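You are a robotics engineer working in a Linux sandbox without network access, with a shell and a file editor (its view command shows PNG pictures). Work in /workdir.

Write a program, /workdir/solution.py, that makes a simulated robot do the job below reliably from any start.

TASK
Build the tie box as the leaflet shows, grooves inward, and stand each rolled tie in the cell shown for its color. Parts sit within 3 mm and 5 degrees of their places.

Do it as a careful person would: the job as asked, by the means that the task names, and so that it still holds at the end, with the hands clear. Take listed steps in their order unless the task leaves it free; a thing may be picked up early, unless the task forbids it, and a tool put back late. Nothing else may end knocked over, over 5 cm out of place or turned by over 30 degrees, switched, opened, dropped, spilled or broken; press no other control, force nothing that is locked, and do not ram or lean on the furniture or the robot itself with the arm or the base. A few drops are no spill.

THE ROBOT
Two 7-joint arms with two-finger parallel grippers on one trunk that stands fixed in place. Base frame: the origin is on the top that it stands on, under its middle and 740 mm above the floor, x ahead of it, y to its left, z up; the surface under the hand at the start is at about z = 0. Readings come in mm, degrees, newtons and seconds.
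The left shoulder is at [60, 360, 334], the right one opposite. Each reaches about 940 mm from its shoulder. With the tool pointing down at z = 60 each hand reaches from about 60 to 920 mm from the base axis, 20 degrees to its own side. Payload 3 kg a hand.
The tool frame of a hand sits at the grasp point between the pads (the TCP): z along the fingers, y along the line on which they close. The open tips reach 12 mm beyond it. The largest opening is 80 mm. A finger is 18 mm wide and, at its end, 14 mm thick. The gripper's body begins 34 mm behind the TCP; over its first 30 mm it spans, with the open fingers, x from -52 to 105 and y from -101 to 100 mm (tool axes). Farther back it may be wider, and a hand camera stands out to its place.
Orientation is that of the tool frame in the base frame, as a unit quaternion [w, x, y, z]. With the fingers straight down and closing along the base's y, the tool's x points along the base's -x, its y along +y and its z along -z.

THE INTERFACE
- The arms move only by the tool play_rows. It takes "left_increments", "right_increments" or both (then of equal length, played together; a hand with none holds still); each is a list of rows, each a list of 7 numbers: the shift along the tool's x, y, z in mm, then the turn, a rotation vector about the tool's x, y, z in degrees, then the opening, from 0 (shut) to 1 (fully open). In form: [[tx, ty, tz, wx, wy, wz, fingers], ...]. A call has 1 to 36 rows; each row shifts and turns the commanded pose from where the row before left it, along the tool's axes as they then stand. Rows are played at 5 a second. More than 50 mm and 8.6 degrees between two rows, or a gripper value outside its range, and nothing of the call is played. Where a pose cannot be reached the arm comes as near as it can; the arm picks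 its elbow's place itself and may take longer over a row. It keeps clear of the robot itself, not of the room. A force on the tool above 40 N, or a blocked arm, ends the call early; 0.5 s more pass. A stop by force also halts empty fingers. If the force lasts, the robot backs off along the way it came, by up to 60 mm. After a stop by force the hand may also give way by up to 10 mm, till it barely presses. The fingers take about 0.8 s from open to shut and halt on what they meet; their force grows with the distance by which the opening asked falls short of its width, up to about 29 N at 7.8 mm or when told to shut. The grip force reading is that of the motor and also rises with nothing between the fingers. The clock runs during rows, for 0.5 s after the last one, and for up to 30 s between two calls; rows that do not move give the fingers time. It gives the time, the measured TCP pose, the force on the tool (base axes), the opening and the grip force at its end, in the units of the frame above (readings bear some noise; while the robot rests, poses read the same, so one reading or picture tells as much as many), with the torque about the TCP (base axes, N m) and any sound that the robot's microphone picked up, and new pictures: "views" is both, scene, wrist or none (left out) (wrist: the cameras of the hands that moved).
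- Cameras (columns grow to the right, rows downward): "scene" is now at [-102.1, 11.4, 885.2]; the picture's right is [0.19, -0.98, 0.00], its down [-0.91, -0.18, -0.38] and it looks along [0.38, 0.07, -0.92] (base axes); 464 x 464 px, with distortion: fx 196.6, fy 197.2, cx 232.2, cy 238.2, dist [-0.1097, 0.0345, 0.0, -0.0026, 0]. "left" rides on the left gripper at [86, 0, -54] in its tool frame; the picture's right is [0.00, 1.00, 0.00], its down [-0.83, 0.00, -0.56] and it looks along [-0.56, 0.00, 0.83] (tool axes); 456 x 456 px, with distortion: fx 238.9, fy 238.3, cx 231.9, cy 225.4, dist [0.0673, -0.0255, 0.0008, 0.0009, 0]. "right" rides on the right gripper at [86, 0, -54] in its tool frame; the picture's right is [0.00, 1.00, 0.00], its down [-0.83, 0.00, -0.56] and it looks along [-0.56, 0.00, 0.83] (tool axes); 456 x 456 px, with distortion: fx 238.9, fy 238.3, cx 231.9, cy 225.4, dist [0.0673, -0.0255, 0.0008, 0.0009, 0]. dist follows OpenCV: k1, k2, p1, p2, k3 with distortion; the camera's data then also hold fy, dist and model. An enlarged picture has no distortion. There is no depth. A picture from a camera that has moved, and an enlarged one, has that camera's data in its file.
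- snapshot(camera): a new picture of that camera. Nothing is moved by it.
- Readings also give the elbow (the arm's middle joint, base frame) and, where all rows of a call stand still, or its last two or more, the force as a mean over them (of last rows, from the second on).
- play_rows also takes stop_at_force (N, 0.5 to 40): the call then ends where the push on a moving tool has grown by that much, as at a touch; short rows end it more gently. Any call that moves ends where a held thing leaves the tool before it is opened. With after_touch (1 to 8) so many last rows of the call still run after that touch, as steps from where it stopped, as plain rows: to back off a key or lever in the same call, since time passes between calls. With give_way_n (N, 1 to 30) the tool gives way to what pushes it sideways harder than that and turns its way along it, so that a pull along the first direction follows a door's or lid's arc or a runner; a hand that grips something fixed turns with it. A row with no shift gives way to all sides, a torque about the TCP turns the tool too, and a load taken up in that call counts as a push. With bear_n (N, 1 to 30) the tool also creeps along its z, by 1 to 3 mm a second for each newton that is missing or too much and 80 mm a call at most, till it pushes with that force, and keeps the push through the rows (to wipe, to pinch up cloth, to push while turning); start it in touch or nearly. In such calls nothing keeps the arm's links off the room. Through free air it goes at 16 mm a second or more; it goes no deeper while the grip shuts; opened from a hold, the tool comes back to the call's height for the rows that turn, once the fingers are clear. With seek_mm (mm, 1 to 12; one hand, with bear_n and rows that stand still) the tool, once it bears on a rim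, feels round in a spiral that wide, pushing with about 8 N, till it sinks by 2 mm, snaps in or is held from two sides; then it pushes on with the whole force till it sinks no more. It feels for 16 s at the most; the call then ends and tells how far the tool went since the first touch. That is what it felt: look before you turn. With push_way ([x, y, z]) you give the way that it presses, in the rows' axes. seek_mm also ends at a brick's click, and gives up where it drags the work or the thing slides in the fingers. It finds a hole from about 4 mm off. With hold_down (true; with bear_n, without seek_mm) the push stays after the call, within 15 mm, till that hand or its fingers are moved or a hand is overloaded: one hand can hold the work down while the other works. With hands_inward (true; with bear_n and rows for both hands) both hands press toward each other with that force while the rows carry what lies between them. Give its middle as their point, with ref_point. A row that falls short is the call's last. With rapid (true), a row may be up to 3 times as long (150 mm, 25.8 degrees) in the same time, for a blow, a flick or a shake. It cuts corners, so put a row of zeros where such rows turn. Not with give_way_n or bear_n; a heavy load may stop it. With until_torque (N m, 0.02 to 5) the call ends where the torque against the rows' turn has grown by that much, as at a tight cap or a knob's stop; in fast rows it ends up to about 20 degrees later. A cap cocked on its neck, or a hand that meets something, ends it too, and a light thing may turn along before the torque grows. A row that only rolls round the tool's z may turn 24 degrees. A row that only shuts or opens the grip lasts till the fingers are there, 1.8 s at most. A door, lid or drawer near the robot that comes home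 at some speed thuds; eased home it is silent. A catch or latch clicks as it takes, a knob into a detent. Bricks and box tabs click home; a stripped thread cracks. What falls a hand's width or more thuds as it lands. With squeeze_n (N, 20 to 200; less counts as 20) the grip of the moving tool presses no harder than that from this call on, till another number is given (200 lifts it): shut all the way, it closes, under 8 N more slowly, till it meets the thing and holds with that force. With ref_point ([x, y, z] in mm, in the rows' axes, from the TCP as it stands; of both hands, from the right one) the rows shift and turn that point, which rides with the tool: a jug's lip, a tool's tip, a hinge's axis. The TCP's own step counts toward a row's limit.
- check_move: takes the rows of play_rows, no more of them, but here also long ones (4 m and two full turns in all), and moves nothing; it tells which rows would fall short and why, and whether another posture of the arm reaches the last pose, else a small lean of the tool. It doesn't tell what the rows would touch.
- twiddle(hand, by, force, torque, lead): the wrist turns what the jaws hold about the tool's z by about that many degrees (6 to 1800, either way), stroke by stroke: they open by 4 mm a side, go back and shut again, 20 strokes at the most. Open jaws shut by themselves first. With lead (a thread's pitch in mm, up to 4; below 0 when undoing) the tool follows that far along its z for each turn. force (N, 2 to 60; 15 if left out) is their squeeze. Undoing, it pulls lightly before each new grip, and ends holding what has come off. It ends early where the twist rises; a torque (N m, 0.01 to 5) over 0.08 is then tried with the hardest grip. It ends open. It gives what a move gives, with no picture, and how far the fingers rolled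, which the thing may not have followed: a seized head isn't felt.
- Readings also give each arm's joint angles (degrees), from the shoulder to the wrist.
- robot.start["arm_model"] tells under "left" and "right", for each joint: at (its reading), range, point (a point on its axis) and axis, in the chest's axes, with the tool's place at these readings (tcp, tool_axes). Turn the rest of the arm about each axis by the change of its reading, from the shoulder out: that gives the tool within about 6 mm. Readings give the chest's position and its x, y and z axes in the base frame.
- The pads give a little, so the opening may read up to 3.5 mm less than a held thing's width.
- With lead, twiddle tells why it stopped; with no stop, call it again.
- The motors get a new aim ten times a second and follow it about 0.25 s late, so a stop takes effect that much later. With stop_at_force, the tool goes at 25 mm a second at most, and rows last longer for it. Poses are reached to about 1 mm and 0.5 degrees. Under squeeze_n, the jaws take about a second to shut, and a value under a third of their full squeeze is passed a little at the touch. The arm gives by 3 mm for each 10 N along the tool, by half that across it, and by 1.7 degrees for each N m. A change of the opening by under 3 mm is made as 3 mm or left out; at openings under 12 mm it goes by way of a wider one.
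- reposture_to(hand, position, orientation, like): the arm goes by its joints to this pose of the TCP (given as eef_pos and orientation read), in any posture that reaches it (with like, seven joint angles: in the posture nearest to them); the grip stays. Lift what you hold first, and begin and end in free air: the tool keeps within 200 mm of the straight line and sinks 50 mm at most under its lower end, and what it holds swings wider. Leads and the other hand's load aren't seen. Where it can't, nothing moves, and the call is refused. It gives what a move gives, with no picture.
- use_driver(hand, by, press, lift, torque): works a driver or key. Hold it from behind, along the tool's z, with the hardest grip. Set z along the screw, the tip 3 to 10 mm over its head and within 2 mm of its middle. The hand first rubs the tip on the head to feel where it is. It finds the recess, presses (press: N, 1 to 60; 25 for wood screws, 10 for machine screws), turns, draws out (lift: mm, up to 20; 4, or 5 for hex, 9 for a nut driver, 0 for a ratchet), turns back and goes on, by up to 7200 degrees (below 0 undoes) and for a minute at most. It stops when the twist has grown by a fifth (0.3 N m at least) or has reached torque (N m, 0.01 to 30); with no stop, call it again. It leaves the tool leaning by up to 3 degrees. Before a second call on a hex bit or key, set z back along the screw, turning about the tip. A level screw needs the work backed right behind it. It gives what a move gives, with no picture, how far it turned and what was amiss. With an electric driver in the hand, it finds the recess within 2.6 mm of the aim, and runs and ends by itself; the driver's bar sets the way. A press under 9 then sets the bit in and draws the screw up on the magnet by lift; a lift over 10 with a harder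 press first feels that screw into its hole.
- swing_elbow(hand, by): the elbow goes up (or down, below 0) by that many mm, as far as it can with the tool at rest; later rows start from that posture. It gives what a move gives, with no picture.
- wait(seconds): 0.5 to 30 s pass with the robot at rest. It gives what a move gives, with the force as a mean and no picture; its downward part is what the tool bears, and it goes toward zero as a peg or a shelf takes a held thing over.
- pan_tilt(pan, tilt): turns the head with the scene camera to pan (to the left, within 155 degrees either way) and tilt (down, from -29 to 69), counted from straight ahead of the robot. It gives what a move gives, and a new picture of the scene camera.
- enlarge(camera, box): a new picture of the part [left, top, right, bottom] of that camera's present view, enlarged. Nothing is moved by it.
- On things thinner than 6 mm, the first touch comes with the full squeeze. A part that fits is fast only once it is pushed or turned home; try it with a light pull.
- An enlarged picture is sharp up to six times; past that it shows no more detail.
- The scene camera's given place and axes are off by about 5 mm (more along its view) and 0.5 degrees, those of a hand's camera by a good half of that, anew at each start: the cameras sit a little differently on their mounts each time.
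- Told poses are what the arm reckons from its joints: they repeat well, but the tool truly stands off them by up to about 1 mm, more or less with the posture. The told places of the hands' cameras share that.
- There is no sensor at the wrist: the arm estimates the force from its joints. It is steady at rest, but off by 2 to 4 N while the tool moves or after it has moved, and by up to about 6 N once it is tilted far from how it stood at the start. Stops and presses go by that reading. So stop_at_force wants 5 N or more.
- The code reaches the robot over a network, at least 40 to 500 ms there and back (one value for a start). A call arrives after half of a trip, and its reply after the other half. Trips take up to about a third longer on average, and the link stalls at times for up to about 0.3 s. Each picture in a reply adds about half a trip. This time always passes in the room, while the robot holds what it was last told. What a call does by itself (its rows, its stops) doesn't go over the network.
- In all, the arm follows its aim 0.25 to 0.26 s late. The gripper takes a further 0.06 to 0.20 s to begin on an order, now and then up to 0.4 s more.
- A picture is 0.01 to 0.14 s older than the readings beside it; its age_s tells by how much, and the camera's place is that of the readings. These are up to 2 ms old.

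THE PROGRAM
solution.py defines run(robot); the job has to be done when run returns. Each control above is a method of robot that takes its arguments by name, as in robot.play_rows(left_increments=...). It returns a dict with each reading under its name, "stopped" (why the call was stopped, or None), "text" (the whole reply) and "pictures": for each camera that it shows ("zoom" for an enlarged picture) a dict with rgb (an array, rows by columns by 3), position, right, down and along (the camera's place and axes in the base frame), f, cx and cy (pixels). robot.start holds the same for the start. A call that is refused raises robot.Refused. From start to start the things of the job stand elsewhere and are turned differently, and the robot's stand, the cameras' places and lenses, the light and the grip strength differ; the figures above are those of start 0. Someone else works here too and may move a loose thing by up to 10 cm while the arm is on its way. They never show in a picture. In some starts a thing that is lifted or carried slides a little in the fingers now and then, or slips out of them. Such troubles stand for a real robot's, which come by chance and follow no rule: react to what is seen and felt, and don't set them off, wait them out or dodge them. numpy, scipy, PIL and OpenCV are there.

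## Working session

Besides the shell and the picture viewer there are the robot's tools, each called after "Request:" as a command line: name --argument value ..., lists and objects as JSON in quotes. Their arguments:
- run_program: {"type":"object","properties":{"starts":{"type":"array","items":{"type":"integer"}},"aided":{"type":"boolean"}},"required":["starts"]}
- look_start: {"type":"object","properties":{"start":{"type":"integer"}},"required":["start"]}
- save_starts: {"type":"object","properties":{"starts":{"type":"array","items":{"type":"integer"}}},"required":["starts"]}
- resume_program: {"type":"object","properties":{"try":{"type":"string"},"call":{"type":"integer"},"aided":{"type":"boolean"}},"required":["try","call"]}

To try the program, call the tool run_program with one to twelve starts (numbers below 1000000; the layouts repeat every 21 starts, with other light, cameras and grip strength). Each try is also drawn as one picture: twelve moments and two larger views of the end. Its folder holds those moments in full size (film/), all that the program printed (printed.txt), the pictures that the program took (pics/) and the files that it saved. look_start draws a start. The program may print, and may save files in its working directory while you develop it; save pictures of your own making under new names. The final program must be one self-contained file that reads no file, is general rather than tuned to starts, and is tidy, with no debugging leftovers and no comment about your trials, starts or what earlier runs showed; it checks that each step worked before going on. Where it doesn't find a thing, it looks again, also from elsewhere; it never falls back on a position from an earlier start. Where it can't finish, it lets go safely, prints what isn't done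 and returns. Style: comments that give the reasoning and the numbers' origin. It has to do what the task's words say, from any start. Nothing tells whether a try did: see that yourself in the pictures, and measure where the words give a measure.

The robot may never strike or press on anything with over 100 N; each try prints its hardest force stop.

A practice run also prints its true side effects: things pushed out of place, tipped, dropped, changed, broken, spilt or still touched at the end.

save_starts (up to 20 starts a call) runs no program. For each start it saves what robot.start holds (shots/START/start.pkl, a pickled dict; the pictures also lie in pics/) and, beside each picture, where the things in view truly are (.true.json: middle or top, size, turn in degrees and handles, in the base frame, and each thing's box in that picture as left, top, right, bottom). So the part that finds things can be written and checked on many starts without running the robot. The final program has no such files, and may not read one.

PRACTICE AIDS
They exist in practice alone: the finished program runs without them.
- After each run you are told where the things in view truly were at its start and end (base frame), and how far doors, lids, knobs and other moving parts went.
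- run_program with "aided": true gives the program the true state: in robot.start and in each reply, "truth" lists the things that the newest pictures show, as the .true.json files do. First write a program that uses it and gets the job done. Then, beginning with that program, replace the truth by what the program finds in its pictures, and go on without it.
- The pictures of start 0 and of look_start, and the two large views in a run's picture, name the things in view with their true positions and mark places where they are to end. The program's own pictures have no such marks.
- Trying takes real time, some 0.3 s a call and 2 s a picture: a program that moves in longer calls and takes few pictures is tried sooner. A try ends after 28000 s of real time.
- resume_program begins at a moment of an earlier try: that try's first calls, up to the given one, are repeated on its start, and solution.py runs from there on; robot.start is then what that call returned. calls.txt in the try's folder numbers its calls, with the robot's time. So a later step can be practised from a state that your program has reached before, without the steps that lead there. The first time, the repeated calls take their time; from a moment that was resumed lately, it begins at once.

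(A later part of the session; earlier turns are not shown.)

```bash
cd /workdir && ls -la . src dev runs && cat src/a_head.py
```

```text
.:
total 64
drwxr-xr-x  9 agent agent  4096 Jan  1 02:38 .
drwxr-xr-x 22 root  root   4096 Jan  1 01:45 ..
drwxr-xr-x  2 agent agent  4096 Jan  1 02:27 dev
drwxr-xr-x  2 agent agent  4096 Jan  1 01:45 pics
drwxr-xr-x 18 agent agent  4096 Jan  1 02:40 runs
drwxr-xr-x 22 agent agent  4096 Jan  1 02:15 shots
-rw-r--r--  1 agent agent 23591 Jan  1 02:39 solution.py
drwxr-xr-x  2 agent agent  4096 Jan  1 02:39 src
drwxr-xr-x  3 agent agent  4096 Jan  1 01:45 start0
drwxr-xr-x  2 agent agent  4096 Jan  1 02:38 tmp

dev:
total 20
drwxr-xr-x 2 agent agent 4096 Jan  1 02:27 .
drwxr-xr-x 9 agent agent 4096 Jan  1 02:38 ..
-rw-r--r-- 1 agent agent 2553 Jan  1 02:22 explib.py
-rw-r--r-- 1 agent agent 3046 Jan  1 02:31 kin0.py
-rw-r--r-- 1 agent agent 2945 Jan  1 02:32 util.py

runs:
total 72
drwxr-xr-x 18 agent agent 4096 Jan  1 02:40 .
drwxr-xr-x  9 agent agent 4096 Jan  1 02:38 ..
drwxr-xr-x  3 agent agent 4096 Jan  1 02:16 002_start1
drwxr-xr-x  4 agent agent 4096 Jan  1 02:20 003_start2
drwxr-xr-x  4 agent agent 4096 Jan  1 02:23 004_start2
drwxr-xr-x  4 agent agent 4096 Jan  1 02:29 005_start2
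drwxr-xr-x  4 agent agent 4096 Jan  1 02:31 006_start2
drwxr-xr-x  4 agent agent 4096 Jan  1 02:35 007_start2
drwxr-xr-x  4 agent agent 4096 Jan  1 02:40 008_start0
drwxr-xr-x  4 agent agent 4096 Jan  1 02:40 008_start1
drwxr-xr-x  4 agent agent 4096 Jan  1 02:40 008_start2
drwxr-xr-x  4 agent agent 4096 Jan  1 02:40 008_start3
drwxr-xr-x  4 agent agent 4096 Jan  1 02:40 008_start4
drwxr-xr-x  4 agent agent 4096 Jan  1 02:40 008_start5
drwxr-xr-x  4 agent agent 4096 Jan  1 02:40 008_start6
drwxr-xr-x  4 agent agent 4096 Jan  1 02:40 008_start7
drwxr-xr-x  4 agent agent 4096 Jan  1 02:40 008_start8
drwxr-xr-x  4 agent agent 4096 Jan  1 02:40 008_start9

src:
total 36
drwxr-xr-x 2 agent agent  4096 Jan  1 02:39 .
drwxr-xr-x 9 agent agent  4096 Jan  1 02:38 ..
-rw-r--r-- 1 agent agent  3257 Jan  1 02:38 a_head.py
-rw-r--r-- 1 agent agent 13330 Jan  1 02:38 b_arm.py
-rw-r--r-- 1 agent agent  6357 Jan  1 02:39 c_hand.py
"""Builds the tie box of the leaflet and stands the six ties in their cells.

All lengths are in mm and all angles in degrees.  Poses are 4 x 4 matrices in the robot's base frame.
"""
import itertools

import cv2
import numpy as np
from scipy import ndimage
from scipy.spatial.transform import Rotation


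class Trouble(Exception):
    """A step did not work; the caller looks again and retries, or gives up."""


# ---------------------------------------------------------------------------------------------- poses

def rot(axis, angle):
    """Rotation matrices about axis 0, 1 or 2, for one angle or an array of them."""
    a = np.radians(angle)
    i, j = (axis + 1) % 3, (axis + 2) % 3
    R = np.zeros(np.shape(a) + (3, 3))
    R[..., axis, axis] = 1
    R[..., i, i] = R[..., j, j] = np.cos(a)
    R[..., j, i] = np.sin(a)
    R[..., i, j] = -np.sin(a)
    return R


def frame(position=(0, 0, 0), R=np.eye(3)):
    T = np.eye(4)
    T[:3, :3], T[:3, 3] = R, position
    return T


def upright(x, y, z=0, yaw=0):
    return frame((x, y, z), rot(2, yaw))


def raised(T, dz):
    return frame((0, 0, dz)) @ T


def inv(T):
    return frame(-T[:3, :3].T @ T[:3, 3], T[:3, :3].T)


def apply(T, points):
    return np.asarray(points, float) @ T[:3, :3].T + T[:3, 3]


def motion(v):
    """The pose of a shift v[:3] and a rotation vector v[3:]."""
    return frame(v[:3], Rotation.from_rotvec(v[3:], degrees=True).as_matrix())


def difference(A, B):
    """Shift and rotation vector that lead from pose A to pose B, in A's axes."""
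    D = inv(A) @ B
    return np.r_[D[:3, 3], Rotation.from_matrix(D[:3, :3]).as_rotvec(degrees=True)]


def yaw_of(T):
    return np.degrees(np.arctan2(T[1, 0], T[0, 0]))


def tilt_of(T):
    return np.degrees(np.arccos(np.clip(T[2, 2], -1, 1)))


def norm(v):
    return np.linalg.norm(v, axis=-1)


class Solid:
    """A box of half sizes `half` round `pose`, its upright edges rounded by `radius` (so also a cylinder)."""

    def __init__(self, pose, half, radius=0):
        self.pose, self.half, self.radius = pose, np.array(half, float), radius

    def moved(self, T):
        return Solid(T @ self.pose, self.half, self.radius)

    def distance(self, points):
        d = np.abs((points - self.pose[:3, 3]) @ self.pose[:3, :3]) - self.half
        a, b = d[..., 0] + self.radius, d[..., 1] + self.radius
        side = np.hypot(np.maximum(a, 0), np.maximum(b, 0)) + np.minimum(np.maximum(a, b), 0) - self.radius
        return np.hypot(np.maximum(side, 0), np.maximum(d[..., 2], 0)) + np.minimum(np.maximum(side, d[..., 2]), 0)

    def hides(self, eye, points, grow):
        """Whether the box, grown by `grow`, lies between the eye and each point."""
        start = (eye - self.pose[:3, 3]) @ self.pose[:3, :3]
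        way = (points - eye) @ self.pose[:3, :3] + 1e-9
        t0, t1 = (-self.half - grow - start) / way, (self.half + grow - start) / way
        enter, leave = np.minimum(t0, t1).max(-1), np.maximum(t0, t1).min(-1)
        return (enter < leave) & (enter < 1) & (leave > 0)


def block(xs, ys, zs, radius=0):
    """The solid between the given bounds."""
    bounds = np.array([xs, ys, zs], float)
    return Solid(frame(bounds.mean(1)), np.abs(bounds[:, 1] - bounds[:, 0]) / 2, radius)
```

```bash
cd /workdir && cat src/b_arm.py
```

```text
# ---------------------------------------------------------------------------------------------- the arms

# Link lengths as robot.start["arm_model"] gives them; the left arm is the mirror image of the right one.
UPPER_ARM = np.array([82.5, 0, 316])
FOREARM = np.array([-82.5, 0, 384])
WRIST_TO_TCP = np.array([-88., 0, 207])
FINGERS_DOWN = np.diag([-1., 1, -1])

# The links as spheres (x, y, z, radius), sized from side views of one arm taken by the other hand's camera.
# Each entry: the joint whose axes they turn with, the point they hang from, the spheres.
LINKS = [
    (0, 'shoulder', [(0, y, 0, 60) for y in (-65, 0, 65)] + [(0, y, -70, 56) for y in (-30, 30)]),
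    (2, 'shoulder', [(0, 0, 75, 66), (0, 0, 140, 58), (0, 0, 200, 58), (35, 0, 260, 70)]),
    (3, 'elbow', [(0, -55, 0, 58), (0, 55, 0, 58), (-45, 0, 45, 68), (-82, 0, 105, 58), (-82, 0, 165, 56)]),
    (4, 'wrist', [(0, 45, -165, 44), (0, 72, -110, 40), (0, 78, -55, 42), (0, 68, 0, 50)]),
    (5, 'wrist', [(0, -5, 0, 52), (-45, 0, 15, 48), (-88, 0, -48, 44), (-88, 0, 0, 46), (-88, 0, 45, 46)]),
]
LINK_RADII = np.array([sphere[3] for _, _, spheres in LINKS for sphere in spheres], float)
SHOULDER_SPHERES = slice(0, 5)
INNER_SPHERES = slice(0, 9)        # shoulder and upper arm, which the folded wrist and the hand can meet
OUTER_SPHERES = slice(14, None)    # from the middle of the forearm to the wrist
GRIPPER = np.array(
    [(0, 0, -135, 46), (0, -70, -125, 26), (0, 70, -125, 26)]                                   # flange, knob, cable
    + [(0, y, z, 22) for y in np.linspace(-80, 80, 7) for z in (-56, -88)]                      # body
    + [(-43, -9, -52, 10), (-43, 9, -52, 10), (-40, 0, -68, 17)]                                # box on its back
    + [(93, 0, -63, 18), (65, 0, -77, 9), (42, 0, -86, 9)], float)                              # camera and stalk


def hand_spheres(width):
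    """The gripper with its fingers at that opening, in the tool frame."""
    finger = [(3, 7, 5, 7), (-3, 7, 5, 7), (0, 8, -3, 8), (0, 14, -14, 9), (0, 17, -26, 10)]
    return np.vstack([GRIPPER, [(x, side * (width / 2 + y), z, r) for x, y, z, r in finger for side in (-1, 1)]])


def hand_blocks(width):
    """What of the gripper can hide things from its own camera, in the tool frame."""
    blocks = [block((-23, 23), (-103, 103), (-110, -33))]
    for side in (-1, 1):
        for half, y0, y1, z0, z1 in (9.5, 0, 15, -6, 12), (10.5, 4, 20, -14, -5), (11.5, 9, 26, -34, -14):
            blocks.append(block((-half, half), (side * (width / 2 + y0), side * (width / 2 + y1)), (z0, z1)))
    return blocks


class Arm:
    """Kinematics of one arm.  Postures are arrays of seven joint angles, or stacks of them."""

    def __init__(self, name, start):
        model = start['arm_model'][name]
        self.side = 1 if name == 'left' else -1
        self.mirror = np.array([1, -self.side, 1])
        self.shoulder = np.array(start['chest position']) + model['point'][0]
        self.limits = np.array(model['range'])

    def chain(self, q):
        R, axes = np.eye(3), []
        for joint in range(7):
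            R = R @ rot(1 if joint % 2 else 2, q[..., joint])
            axes.append(R)
        elbow = axes[2] @ UPPER_ARM
        return axes, {'shoulder': 0 * elbow, 'elbow': elbow, 'wrist': elbow + axes[3] @ FOREARM}

    def tool(self, q):
        axes, points = self.chain(q)
        T = np.zeros(q.shape[:-1] + (4, 4))
        T[..., :3, :3] = axes[6] * self.mirror * self.mirror[:, None]
        T[..., :3, 3] = self.shoulder + (points['wrist'] + axes[5] @ WRIST_TO_TCP) * self.mirror
        T[..., 3, 3] = 1
        return T

    def link_centres(self, q):
        axes, points = self.chain(q)
        centres = [points[origin][..., None, :] + np.array(spheres, float)[:, :3] @ np.swapaxes(axes[joint], -1, -2)
                   for joint, origin, spheres in LINKS]
        return self.shoulder + np.concatenate(centres, -2) * self.mirror

    def slack(self, q):
        """How far each joint is from the nearer end of its range."""
        return np.minimum(q - self.limits[:, 0], self.limits[:, 1] - q)

    def postures(self, T, step=3):
        """All postures that put the tool at T, one set for every `step` degrees of the last joint.

        That joint fixes the wrist's place; the distance from the shoulder then gives the elbow's bend,
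        and the direction of the shoulder as the wrist sees it gives the two other wrist joints.
        """
        q7 = np.arange(*self.limits[6], step)
        R6 = T[:3, :3] * self.mirror * self.mirror[:, None] @ rot(2, -q7)
        wrist = (T[:3, 3] - self.shoulder) * self.mirror - R6 @ WRIST_TO_TCP
        a, b = norm(UPPER_ARM), norm(FOREARM)
        bent = np.arctan2(UPPER_ARM[0], UPPER_ARM[2]) - np.arctan2(FOREARM[0], FOREARM[2])
        found = []
        with np.errstate(invalid='ignore'):
            q4 = np.degrees(np.arccos((norm(wrist) ** 2 - a * a - b * b) / (2 * a * b)) + bent)
            v = UPPER_ARM @ rot(1, q4) + FOREARM
            u = np.einsum('nji,nj->ni', R6, wrist)
            sine = -u[:, 1] / v[:, 0]
            for cosine in np.sqrt(1 - sine ** 2), -np.sqrt(1 - sine ** 2):
                q5 = np.degrees(np.arctan2(sine, cosine))
                q6 = (np.degrees(np.arctan2(v[:, 0] * cosine, v[:, 2]) - np.arctan2(u[:, 0], u[:, 2])) + 90) % 360 - 90
                R3 = R6 @ rot(1, -q6) @ rot(2, -q5) @ rot(1, -q4)
                for s in (1, -1):
                    q1 = np.degrees(np.arctan2(s * R3[:, 1, 2], s * R3[:, 0, 2]))
                    q2 = s * np.degrees(np.arccos(R3[:, 2, 2]))
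                    q3 = np.degrees(np.arctan2(s * R3[:, 2, 1], -s * R3[:, 2, 0]))
                    found.append(np.c_[q1, q2, q3, q4, q5, q6, q7])
            found = np.vstack(found)
            return found[self.slack(found).min(1) > 3]

    def follow(self, q, poses):
        """The postures that least joint motion gives along a line of tool poses, much as the robot picks them."""
        path = []
        for T in poses:
            for _ in range(3):
                here = self.tool(q + np.vstack([np.zeros(7), 0.01 * np.eye(7)]))
                moves = inv(here[0]) @ np.concatenate([T[None], here[1:]])
                # 3 mm of shift count as much as one degree of turn.
                v = np.c_[moves[:, :3, 3] / 3, Rotation.from_matrix(moves[:, :3, :3]).as_rotvec(degrees=True)]
                J = v[1:].T / 0.01
                q = q + J.T @ np.linalg.solve(J @ J.T + 1e-4 * np.eye(6), v[0])
            path.append(q if norm(v[0]) < 1 else q * np.nan)

    def strain(self, q):
        """A cost that prefers the elbow up over the line from shoulder to wrist and all joints off their ends."""
        axes, points = self.chain(q)
        swing = np.degrees(np.abs(np.arcsin(axes[3][..., 2, 1])))
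        flipped = np.maximum(np.abs(q[..., 2]) - 70, 0) + np.maximum(np.abs(q[..., 4]) - 70, 0)
        low = np.maximum(150 - points['elbow'][..., 2], 0)
        return 0.5 * swing + 0.5 * flipped + 0.2 * low + 3 * np.maximum(14 - self.slack(q), 0).sum(-1)

    def foot(self):
        """The arm's fixed column and mounting plate."""
        at = frame((*self.shoulder[:2], 0))
        return [block((-58, 58), (-58, 58), (0, 230), 58).moved(at),
                block((-150, 68), (-70, 70), (0, 100), 66).moved(at),
                block((-160, 76), (-92, 92), (0, 20), 70).moved(at)]


# The scene camera's mast: a drum, a platform on it, and a pole that leans back by 11 degrees.
MAST = [block((-48, 48), (-48, 48), (0, 110), 48), block((-110, 78), (-28, 28), (95, 135)),
        block((-20, 20), (-20, 20), (0, 800), 20).moved(frame((-5, 0, 120), rot(1, -11)))]


class Space:
    """Tells how freely one arm can stand and move among the things, with what its hand holds."""

    def __init__(self, arm, things, body, other_arm, width, load=None):
        self.arm, self.things, self.body, self.other_arm = arm, things, body, other_arm
        self.hand = hand_spheres(width)
        self.load = np.zeros((0, 4)) if load is None else load

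    @staticmethod
    def gap(centres, radii, solids):
        gaps = np.full(centres.shape[:-2], 1e3)
        if centres.shape[-2]:
            low, high = centres.reshape(-1, 3).min(0), centres.reshape(-1, 3).max(0)
            for solid in solids:
                at = solid.pose[:3, 3]
                if norm(at - np.clip(at, low, high)) < norm(solid.half) + radii.max() + 60:
                    gaps = np.minimum(gaps, (solid.distance(centres) - radii).min(-1))
        return gaps

    @staticmethod
    def sphere_gap(centres, radii, others, other_radii):
        squares = ((centres ** 2).sum(-1)[..., None] + (others ** 2).sum(-1)[..., None, :]
                   - 2 * centres @ np.swapaxes(others, -1, -2))
        return (np.sqrt(np.abs(squares)) - radii[:, None] - other_radii).min((-1, -2))

    def tool_spheres(self, T, with_load):
        spheres = np.vstack([self.hand, self.load]) if with_load else self.hand
        return spheres[:, :3] @ np.swapaxes(T[..., :3, :3], -1, -2) + T[..., None, :3, 3], spheres[:, 3]

    def hand_gap(self, T, with_load=True):
        """Distance of the hand at the pose or poses T from the things on the table."""
        return self.gap(*self.tool_spheres(T, with_load), self.things)

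    def arm_gap(self, q):
        """Distance of the links from everything, and of the hand from the robot itself."""
        links = self.arm.link_centres(q)
        hand, hand_radii = self.tool_spheres(self.arm.tool(q), True)
        moving = slice(SHOULDER_SPHERES.stop, None)
        outer = np.concatenate([links[..., OUTER_SPHERES, :], hand], -2)
        outer_radii = np.r_[LINK_RADII[OUTER_SPHERES], hand_radii]
        whole, whole_radii = np.concatenate([links, hand], -2), np.r_[LINK_RADII, hand_radii]
        return np.min([
            self.gap(links[..., moving, :], LINK_RADII[moving], self.things + self.body),
            self.gap(hand, hand_radii, self.body),
            self.gap(outer, outer_radii, self.arm.foot()),
            self.sphere_gap(outer, outer_radii, links[..., INNER_SPHERES, :], LINK_RADII[INNER_SPHERES]),
            self.sphere_gap(hand, hand_radii, links[..., 12:17, :], LINK_RADII[12:17]) + 10,
            self.sphere_gap(whole, whole_radii, self.other_arm[:, :3], self.other_arm[:, 3])], axis=0)

    def best_postures(self, T, count, near=None):
        """Up to `count` clearly different, clear postures for the tool pose T, with their costs, best first."""
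        q = self.arm.postures(T)
        cost = self.arm.strain(q)
        if near is not None and len(q):
            cost = cost + 0.1 * np.abs(q - near).max(1)
        order = np.argsort(cost)[:60]
        q, cost = q[order], cost[order]
        if len(q):
            gap = self.arm_gap(q)
            cost = np.where(gap > ARM_GAP, cost + 1.5 * np.maximum(35 - gap, 0), np.inf)
        chosen = []
        for i in np.argsort(cost):
            if np.isfinite(cost[i]) and len(chosen) < count and all(np.abs(q[i] - c).max() > 15 for _, c in chosen):
                chosen.append((cost[i], q[i]))
        return chosen

    def free_line(self, a, b, arm_gap, hand_gap):
        q = np.linspace(a, b, int(np.abs(b - a).max() / 1.5) + 2)
        return all(self.hand_gap(self.arm.tool(part)).min() > hand_gap and self.arm_gap(part).min() > arm_gap
                   for part in (q[::6], q))

    def route(self, start, goal):
        """Postures from start to goal between which all joints can turn evenly without touching anything."""
        ends = np.array([start, goal])
        arm_gap = min(25, self.arm_gap(ends).min() - 4)
        hand_gap = min(30, self.hand_gap(self.arm.tool(ends)).min() - 4)

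        def free(a, b):
            return self.free_line(a, b, arm_gap, hand_gap)

        if free(start, goal):
            return [goal]
        # Grow a tree from either end till they meet; stepping aside means mostly going up and over.
        random = np.random.default_rng(0)
        trees = [[[start]], [[goal]]]
        for attempt in range(1200):
            tree, other = trees[attempt % 2], trees[1 - attempt % 2]
            spread = 10 + attempt / 15
            aim = start + random.random() * (goal - start) + spread * random.normal((0, -.5, 0, -1, 0, 1.2, 0), 1)
            aim = np.clip(aim, self.arm.limits[:, 0] + 8, self.arm.limits[:, 1] - 8)
            branch = min(tree, key=lambda path: norm(path[-1] - aim))
            aim = branch[-1] + (aim - branch[-1]) * min(1, 45 / np.abs(aim - branch[-1]).max())
            if not free(branch[-1], aim):
                continue
            tree.append(branch + [aim])
            meeting = min(other, key=lambda path: norm(path[-1] - aim))
            if free(aim, meeting[-1]):
                path = (tree[-1] + meeting[::-1])[::-1 if attempt % 2 else 1]
                short = [0]
                while short[-1] < len(path) - 1:
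                    short.append(next(j for j in range(len(path) - 1, short[-1], -1)
                                      if j == short[-1] + 1 or free(path[short[-1]], path[j])))
                return [path[j] for j in short[1:]]
        raise Trouble('no free way for the arm')


ARM_GAP = 12    # least distance of the arm from anything; the spheres are good to about half of that
```

```bash
cd /workdir && cat src/c_hand.py && cat dev/util.py && tail -40 solution.py
```

```text
# ---------------------------------------------------------------------------------------------- cameras and hands

class Picture:
    """An undistorted picture with the pose of the camera that took it."""

    def __init__(self, data, correction=np.eye(4)):
        self.rgb = np.asarray(data['rgb'], np.float32)
        self.f, self.centre = data['f'], np.array([data['cx'], data['cy']])
        self.told = frame(data['position'], Rotation.from_matrix(np.c_[data['right'], data['down'], data['along']]).as_matrix())
        self.pose = self.told @ correction

    @property
    def eye(self):
        return self.pose[:3, 3]

    def pixels(self, points):
        p = (points - self.eye) @ self.pose[:3, :3]
        return self.centre + self.f * p[..., :2] / np.maximum(p[..., 2:], 1)

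    def on_level(self, pixels, z):
        """The points at height z that the pixels show."""
        xy = (np.asarray(pixels, float) - self.centre) / self.f
        rays = xy @ self.pose[:3, :2].T + self.pose[:3, 2]
        return self.eye + rays * (z - self.eye[2]) / np.minimum(rays[..., 2:], -1e-3)

    def inside(self, pixels, border=2):
        return ((pixels > border) & (pixels < np.array(self.rgb.shape[1::-1]) - 1 - border)).all(-1)

    @staticmethod
    def sample(image, pixels):
        """The image's values at an array of pixels of any shape."""
        flat = pixels.reshape(-1, 2).astype(np.float32)
        rows = np.resize(flat, (len(flat) // 4096 + 1, 4096 if len(flat) >= 4096 else len(flat), 2))
        values = cv2.remap(image, rows, None, cv2.INTER_LINEAR, borderMode=cv2.BORDER_REPLICATE)
        return values.reshape(-1, *image.shape[2:])[:len(flat)].reshape(pixels.shape[:-1] + image.shape[2:])


class Camera:
    """Takes enlarged pictures, which are sharper than the whole view and free of distortion."""

    def __init__(self, robot, name):
        self.robot, self.name = robot, name
        self.view = Picture(robot.start['pictures'][name])
        self.lens = robot.start['pictures'][name].get('dist', np.zeros(5))
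        self.correction = np.eye(4)    # from the told pose of the camera to its true one

    def shoot(self, points=None, told=None):
        """A picture of the smallest square that holds the points; `told` is the camera's pose if it has moved."""
        size = len(self.view.rgb)
        low, side = np.zeros(2), size
        if told is not None:
            self.view.told = told
        if points is not None:
            self.view.pose = self.view.told @ self.correction
            xy = np.clip((self.view.pixels(np.asarray(points, float)) - self.view.centre) / self.view.f, -1.3, 1.3)
            r2 = (xy ** 2).sum(-1, keepdims=True)
            uv = np.clip(self.view.centre + self.view.f * xy * (1 + self.lens[0] * r2 + self.lens[1] * r2 ** 2), 0, size)
            side = np.clip(np.ptp(uv, axis=0).max() + 6, size / 6, size)    # nothing is gained beyond six times
            low = np.clip((uv.min(0) + uv.max(0) - side) / 2, 0, size - side)
        box = [int(v) for v in (*low, *(np.floor(low) + int(side)))]
        return Picture(self.robot.enlarge(camera=self.name, box=box)['pictures']['zoom'], self.correction)


class Hand:
    """One arm with its gripper and camera.  Keeps track of the commanded pose, from which all rows count."""

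    def __init__(self, robot, name):
        self.robot, self.name = robot, name
        self.arm = Arm(name, robot.start)
        self.camera = Camera(robot, name)
        self.read(robot.start)
        self.aim = self.pose
        self.opening = 80
        self.mount = inv(self.pose) @ self.camera.view.told

    def read(self, reply):
        w, *xyz = reply[self.name + '_orientation']
        self.pose = frame(reply[self.name + '_eef_pos'], Rotation.from_quat([*xyz, w]).as_matrix())
        self.q = np.array(reply[self.name + '_joint angles'])
        self.width = reply[self.name + '_width']
        self.force = np.array(reply[self.name + '_wrist_force'])
        self.stopped = reply['stopped']

    def spheres(self):
        hand = hand_spheres(self.width)
        return np.vstack([np.c_[self.arm.link_centres(self.q), LINK_RADII], np.c_[apply(self.pose, hand[:, :3]), hand[:, 3]]])

    def shoot(self, points=None):
        return self.camera.shoot(points, self.pose @ self.mount)

    def rows(self, poses, step):
        """Rows that lead in straight lines through the poses, at most `step` mm each."""
        rows, at = [], self.aim
        for goal in poses:
            v, start = difference(at, goal), at
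            count = int(max(norm(v[:3]) / step, norm(v[3:]) / min(8, step / 3), 0)) + 1
            for i in range(1, count + 1):
                to = start @ motion(v * i / count)
                rows.append([*map(float, difference(at, to)), self.opening / 80])
                at = to
        return rows

    def move(self, *poses, step=30, **options):
        """Goes through the poses; False if something stopped the hand or it fell short."""
        rows = self.rows(poses, step)
        self.aim = poses[-1]
        for first in range(0, len(rows), 36):
            reply = self.robot.play_rows(**{self.name + '_increments': rows[first:first + 36]}, **options)
            self.read(reply)
            if self.stopped or 'short' in reply['text']:
                self.aim = self.pose
                return False
        return True

    def grip(self, opening):
        self.opening = float(np.clip(opening, 0, 80))
        self.move(self.aim, self.aim)

    def reposture(self, q):
        """Turns the joints evenly to q, in parts short enough for the robot to take the direct way."""
        for part in np.linspace(self.q, q, int(np.abs(q - self.q).max() / 70) + 2)[1:]:
            T = self.arm.tool(part)
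            x, y, z, w = Rotation.from_matrix(T[:3, :3]).as_quat()
            try:
                self.read(self.robot.reposture_to(hand=self.name, position=T[:3, 3].tolist(),
                                                  orientation=[float(v) for v in (w, x, y, z)], like=part.tolist()))
            except self.robot.Refused as refusal:
                raise Trouble(f'the {self.name} arm cannot go there: {refusal}') from None
            self.aim = self.pose if self.stopped else T
            if self.stopped:
                raise Trouble(f'the {self.name} arm was stopped: {self.stopped}')
import numpy as np, cv2, json
np.set_printoptions(precision=2, suppress=True, linewidth=160)
def load(path):
    d=json.load(open(path[:-4]+'.json'))
    for k in ['position','right','down','along','dist']:
        if k in d: d[k]=np.array(d[k],float)
    d['rgb']=cv2.imread(path)[...,::-1].copy(); return d
def project(pic, P):
    d = np.atleast_2d(P) - pic['position']
    x = d @ pic['right'] / (d @ pic['along']); y = d @ pic['down'] / (d @ pic['along'])
    k = pic.get('dist', np.zeros(5)); r2 = x*x+y*y
    g = 1 + k[0]*r2 + k[1]*r2*r2
    return np.c_[pic['cx']+pic['f']*(x*g+2*k[2]*x*y+k[3]*(r2+2*x*x)), pic['cy']+pic.get('fy',pic['f'])*(y*g+k[2]*(r2+2*y*y)+2*k[3]*x*y)]
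def ray(pic,uv):
    uv=np.atleast_2d(uv).astype(float)
    K=np.array([[pic['f'],0,pic['cx']],[0,pic.get('fy',pic['f']),pic['cy']],[0,0,1]])
    n=cv2.undistortPoints(uv[:,None],K,pic.get('dist',np.zeros(5)))[:,0]
    return n[:,:1]*pic['right']+n[:,1:]*pic['down']+pic['along']
def onz(pic,uv,z):
    r=ray(pic,uv); return pic['position']+r*((z-pic['position'][2])/r[:,2:])
def rect(pic,c,yaw,hx,hy,res):
    a=np.radians(yaw); ex=np.array([np.cos(a),np.sin(a),0]); ey=np.array([-np.sin(a),np.cos(a),0])
    X,Y=np.meshgrid(np.arange(-hx,hx,res),np.arange(hy,-hy,-res))
    P=np.array(c,float)+X[...,None]*ex+Y[...,None]*ey
    uv=project(pic,P.reshape(-1,3)).reshape(*X.shape,2).astype(np.float32)
    return cv2.remap(pic['rgb'],uv[...,0],uv[...,1],cv2.INTER_CUBIC)
def peaks(prof,res,x0,thr=0.15):
    from scipy.ndimage import gaussian_filter1d
    g=np.linalg.norm(gaussian_filter1d(prof.astype(float),1.5,axis=0,order=1),axis=1)
    out=[]
    for i in range(1,len(g)-1):
        if g[i]>g[i-1] and g[i]>=g[i+1] and g[i]>thr*g.max():
            out.append((round(float(x0+res*(i+0.5*(g[i-1]-g[i+1])/(g[i-1]-2*g[i]+g[i+1]))),2),round(float(g[i]),1)))
    return out
def plane(pic,o,ex,ey,xr,yr,res,grid=20):
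    X,Y=np.meshgrid(np.arange(*xr,res),np.arange(yr[1],yr[0],-res))
    P=np.array(o,float)+X[...,None]*np.array(ex,float)+Y[...,None]*np.array(ey,float)
    uv=project(pic,P.reshape(-1,3)).reshape(*X.shape,2).astype(np.float32)
    im=cv2.remap(pic['rgb'],uv[...,0],uv[...,1],cv2.INTER_CUBIC)[...,::-1].copy()
    if grid:
        ov=im.copy()
        for g in range(-2000,2000,grid):
            u=int(round((g-xr[0])/res)); v=int(round((yr[1]-g)/res))
            cv2.line(ov,(u,0),(u,9999),(0,255,255),1); cv2.line(ov,(0,v),(9999,v),(0,255,255),1)
        im=cv2.addWeighted(im,.75,ov,.25,0)
        for g in range(-2000,2000,grid*2):
            u=int(round((g-xr[0])/res)); v=int(round((yr[1]-g)/res))
            cv2.putText(im,str(g),(u,im.shape[0]-4),0,.4,(0,0,255),1); cv2.putText(im,str(g),(0,v),0,.4,(0,0,255),1)
    return im
def tri(*obs):
    A=np.zeros((3,3));b=np.zeros(3)
    for pic,uv in obs:
        r=ray(pic,uv)[0]; r/=np.linalg.norm(r); M=np.eye(3)-np.outer(r,r); A+=M; b+=M@pic['position']
    return np.linalg.solve(A,b)
        self.aim = poses[-1]
        for first in range(0, len(rows), 36):
            reply = self.robot.play_rows(**{self.name + '_increments': rows[first:first + 36]}, **options)
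            self.read(reply)
            if self.stopped or 'short' in reply['text']:
                self.aim = self.pose
                return False
        return True

    def grip(self, opening):
        self.opening = float(np.clip(opening, 0, 80))
        self.move(self.aim, self.aim)

    def reposture(self, q):
        """Turns the joints evenly to q, in parts short enough for the robot to take the direct way."""
        for part in np.linspace(self.q, q, int(np.abs(q - self.q).max() / 70) + 2)[1:]:
            T = self.arm.tool(part)
            x, y, z, w = Rotation.from_matrix(T[:3, :3]).as_quat()
            try:
                self.read(self.robot.reposture_to(hand=self.name, position=T[:3, 3].tolist(),
                                                  orientation=[float(v) for v in (w, x, y, z)], like=part.tolist()))
            except self.robot.Refused as refusal:
                raise Trouble(f'the {self.name} arm cannot go there: {refusal}') from None
            self.aim = self.pose if self.stopped else T
            if self.stopped:
                raise Trouble(f'the {self.name} arm was stopped: {self.stopped}')
def run(robot):
    hands=[Hand(robot,n) for n in ('left','right')]
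    for h in hands:
        T=h.pose.copy(); T[2,3]=max(T[2,3],390); T[0,3]=min(T[0,3],T[0,3]*.5+280)
        h.move(raised(h.pose,40),T,step=45)
    for h,o in (hands,hands[::-1]):
        sp=Space(h.arm,[],MAST+o.arm.foot(),o.spheres(),80)
        q=sp.best_postures(frame((430,h.arm.side*400,410),FINGERS_DOWN),1)[0][1]
        for w in sp.route(h.q,q): h.reposture(w)
        print(h.name,h.q)
    cam=Camera(robot,'scene')
    for y in (-380,70,500):
        cam.shoot([[x,y+dy,z] for x in (-60,600) for dy in (-270,270) for z in (0,75)])
    robot.snapshot(camera='scene')
```

```bash
cd /workdir && ls runs/008_start0/pics && cat runs/008_start0/calls.txt | cut -c1-200 && python tmp/mont.py tmp/m.png 2 800 runs/008_start0/pics/00[1-9]*.png runs/008_start0/pics/01*.png 2>&1 | tail -2; cat tmp/mont.py
```

```text
000_left.json
000_left.png
000_right.json
000_right.png
000_scene.json
000_scene.png
006_zoom.json
006_zoom.png
007_zoom.json
007_zoom.png
008_zoom.json
008_zoom.png
009_scene.json
009_scene.png
1 1.0 s play_rows
2 2.3 s play_rows
3 3.7 s reposture_to
4 5.9 s reposture_to
5 6.0 s enlarge
6 6.1 s enlarge
7 6.3 s enlarge
8 6.4 s snapshot
                          ^^^^^^^^
AttributeError: 'NoneType' object has no attribute 'shape'
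import sys,cv2,numpy as np
out=sys.argv[1]; cols=int(sys.argv[2]); size=int(sys.argv[3]); fs=sys.argv[4:]
ims=[]
for f in fs:
    im=cv2.imread(f); h,w=im.shape[:2]; s=size/max(h,w)
    im=cv2.resize(im,None,fx=s,fy=s,interpolation=cv2.INTER_CUBIC if s>1 else cv2.INTER_AREA)
    c=np.zeros((size,size,3),np.uint8); c[:im.shape[0],:im.shape[1]]=im[:size,:size]
    cv2.putText(c,f.split('/')[-1][:-4],(3,14),0,0.5,(0,255,255),1)
    ims.append(c)
while len(ims)%cols: ims.append(np.zeros_like(ims[0]))
cv2.imwrite(out,np.vstack([np.hstack(ims[i:i+cols]) for i in range(0,len(ims),cols)]))
```

View /workdir/tmp/m.png

```text
The path /workdir/tmp/m.png does not exist. Please provide a valid path.
```

```bash
cd /workdir && python tmp/mont.py tmp/m.png 2 800 runs/008_start0/pics/00[6-9]*.png; python -c "
import cv2;print(cv2.imread('runs/008_start0/pics/006_zoom.png').shape)"; cat runs/008_start0/pics/006_zoom.json
```

```text
(464, 464, 3)
{"position": [-102.1, 11.4, 885.2], "right": [0.1926, -0.9813, 0.0], "down": [-0.906, -0.1778, -0.3841], "along": [0.3769, 0.074, -0.9233], "f": 502.8, "cx": -40.5, "cy": 177.4, "age_s": 0.101}
```

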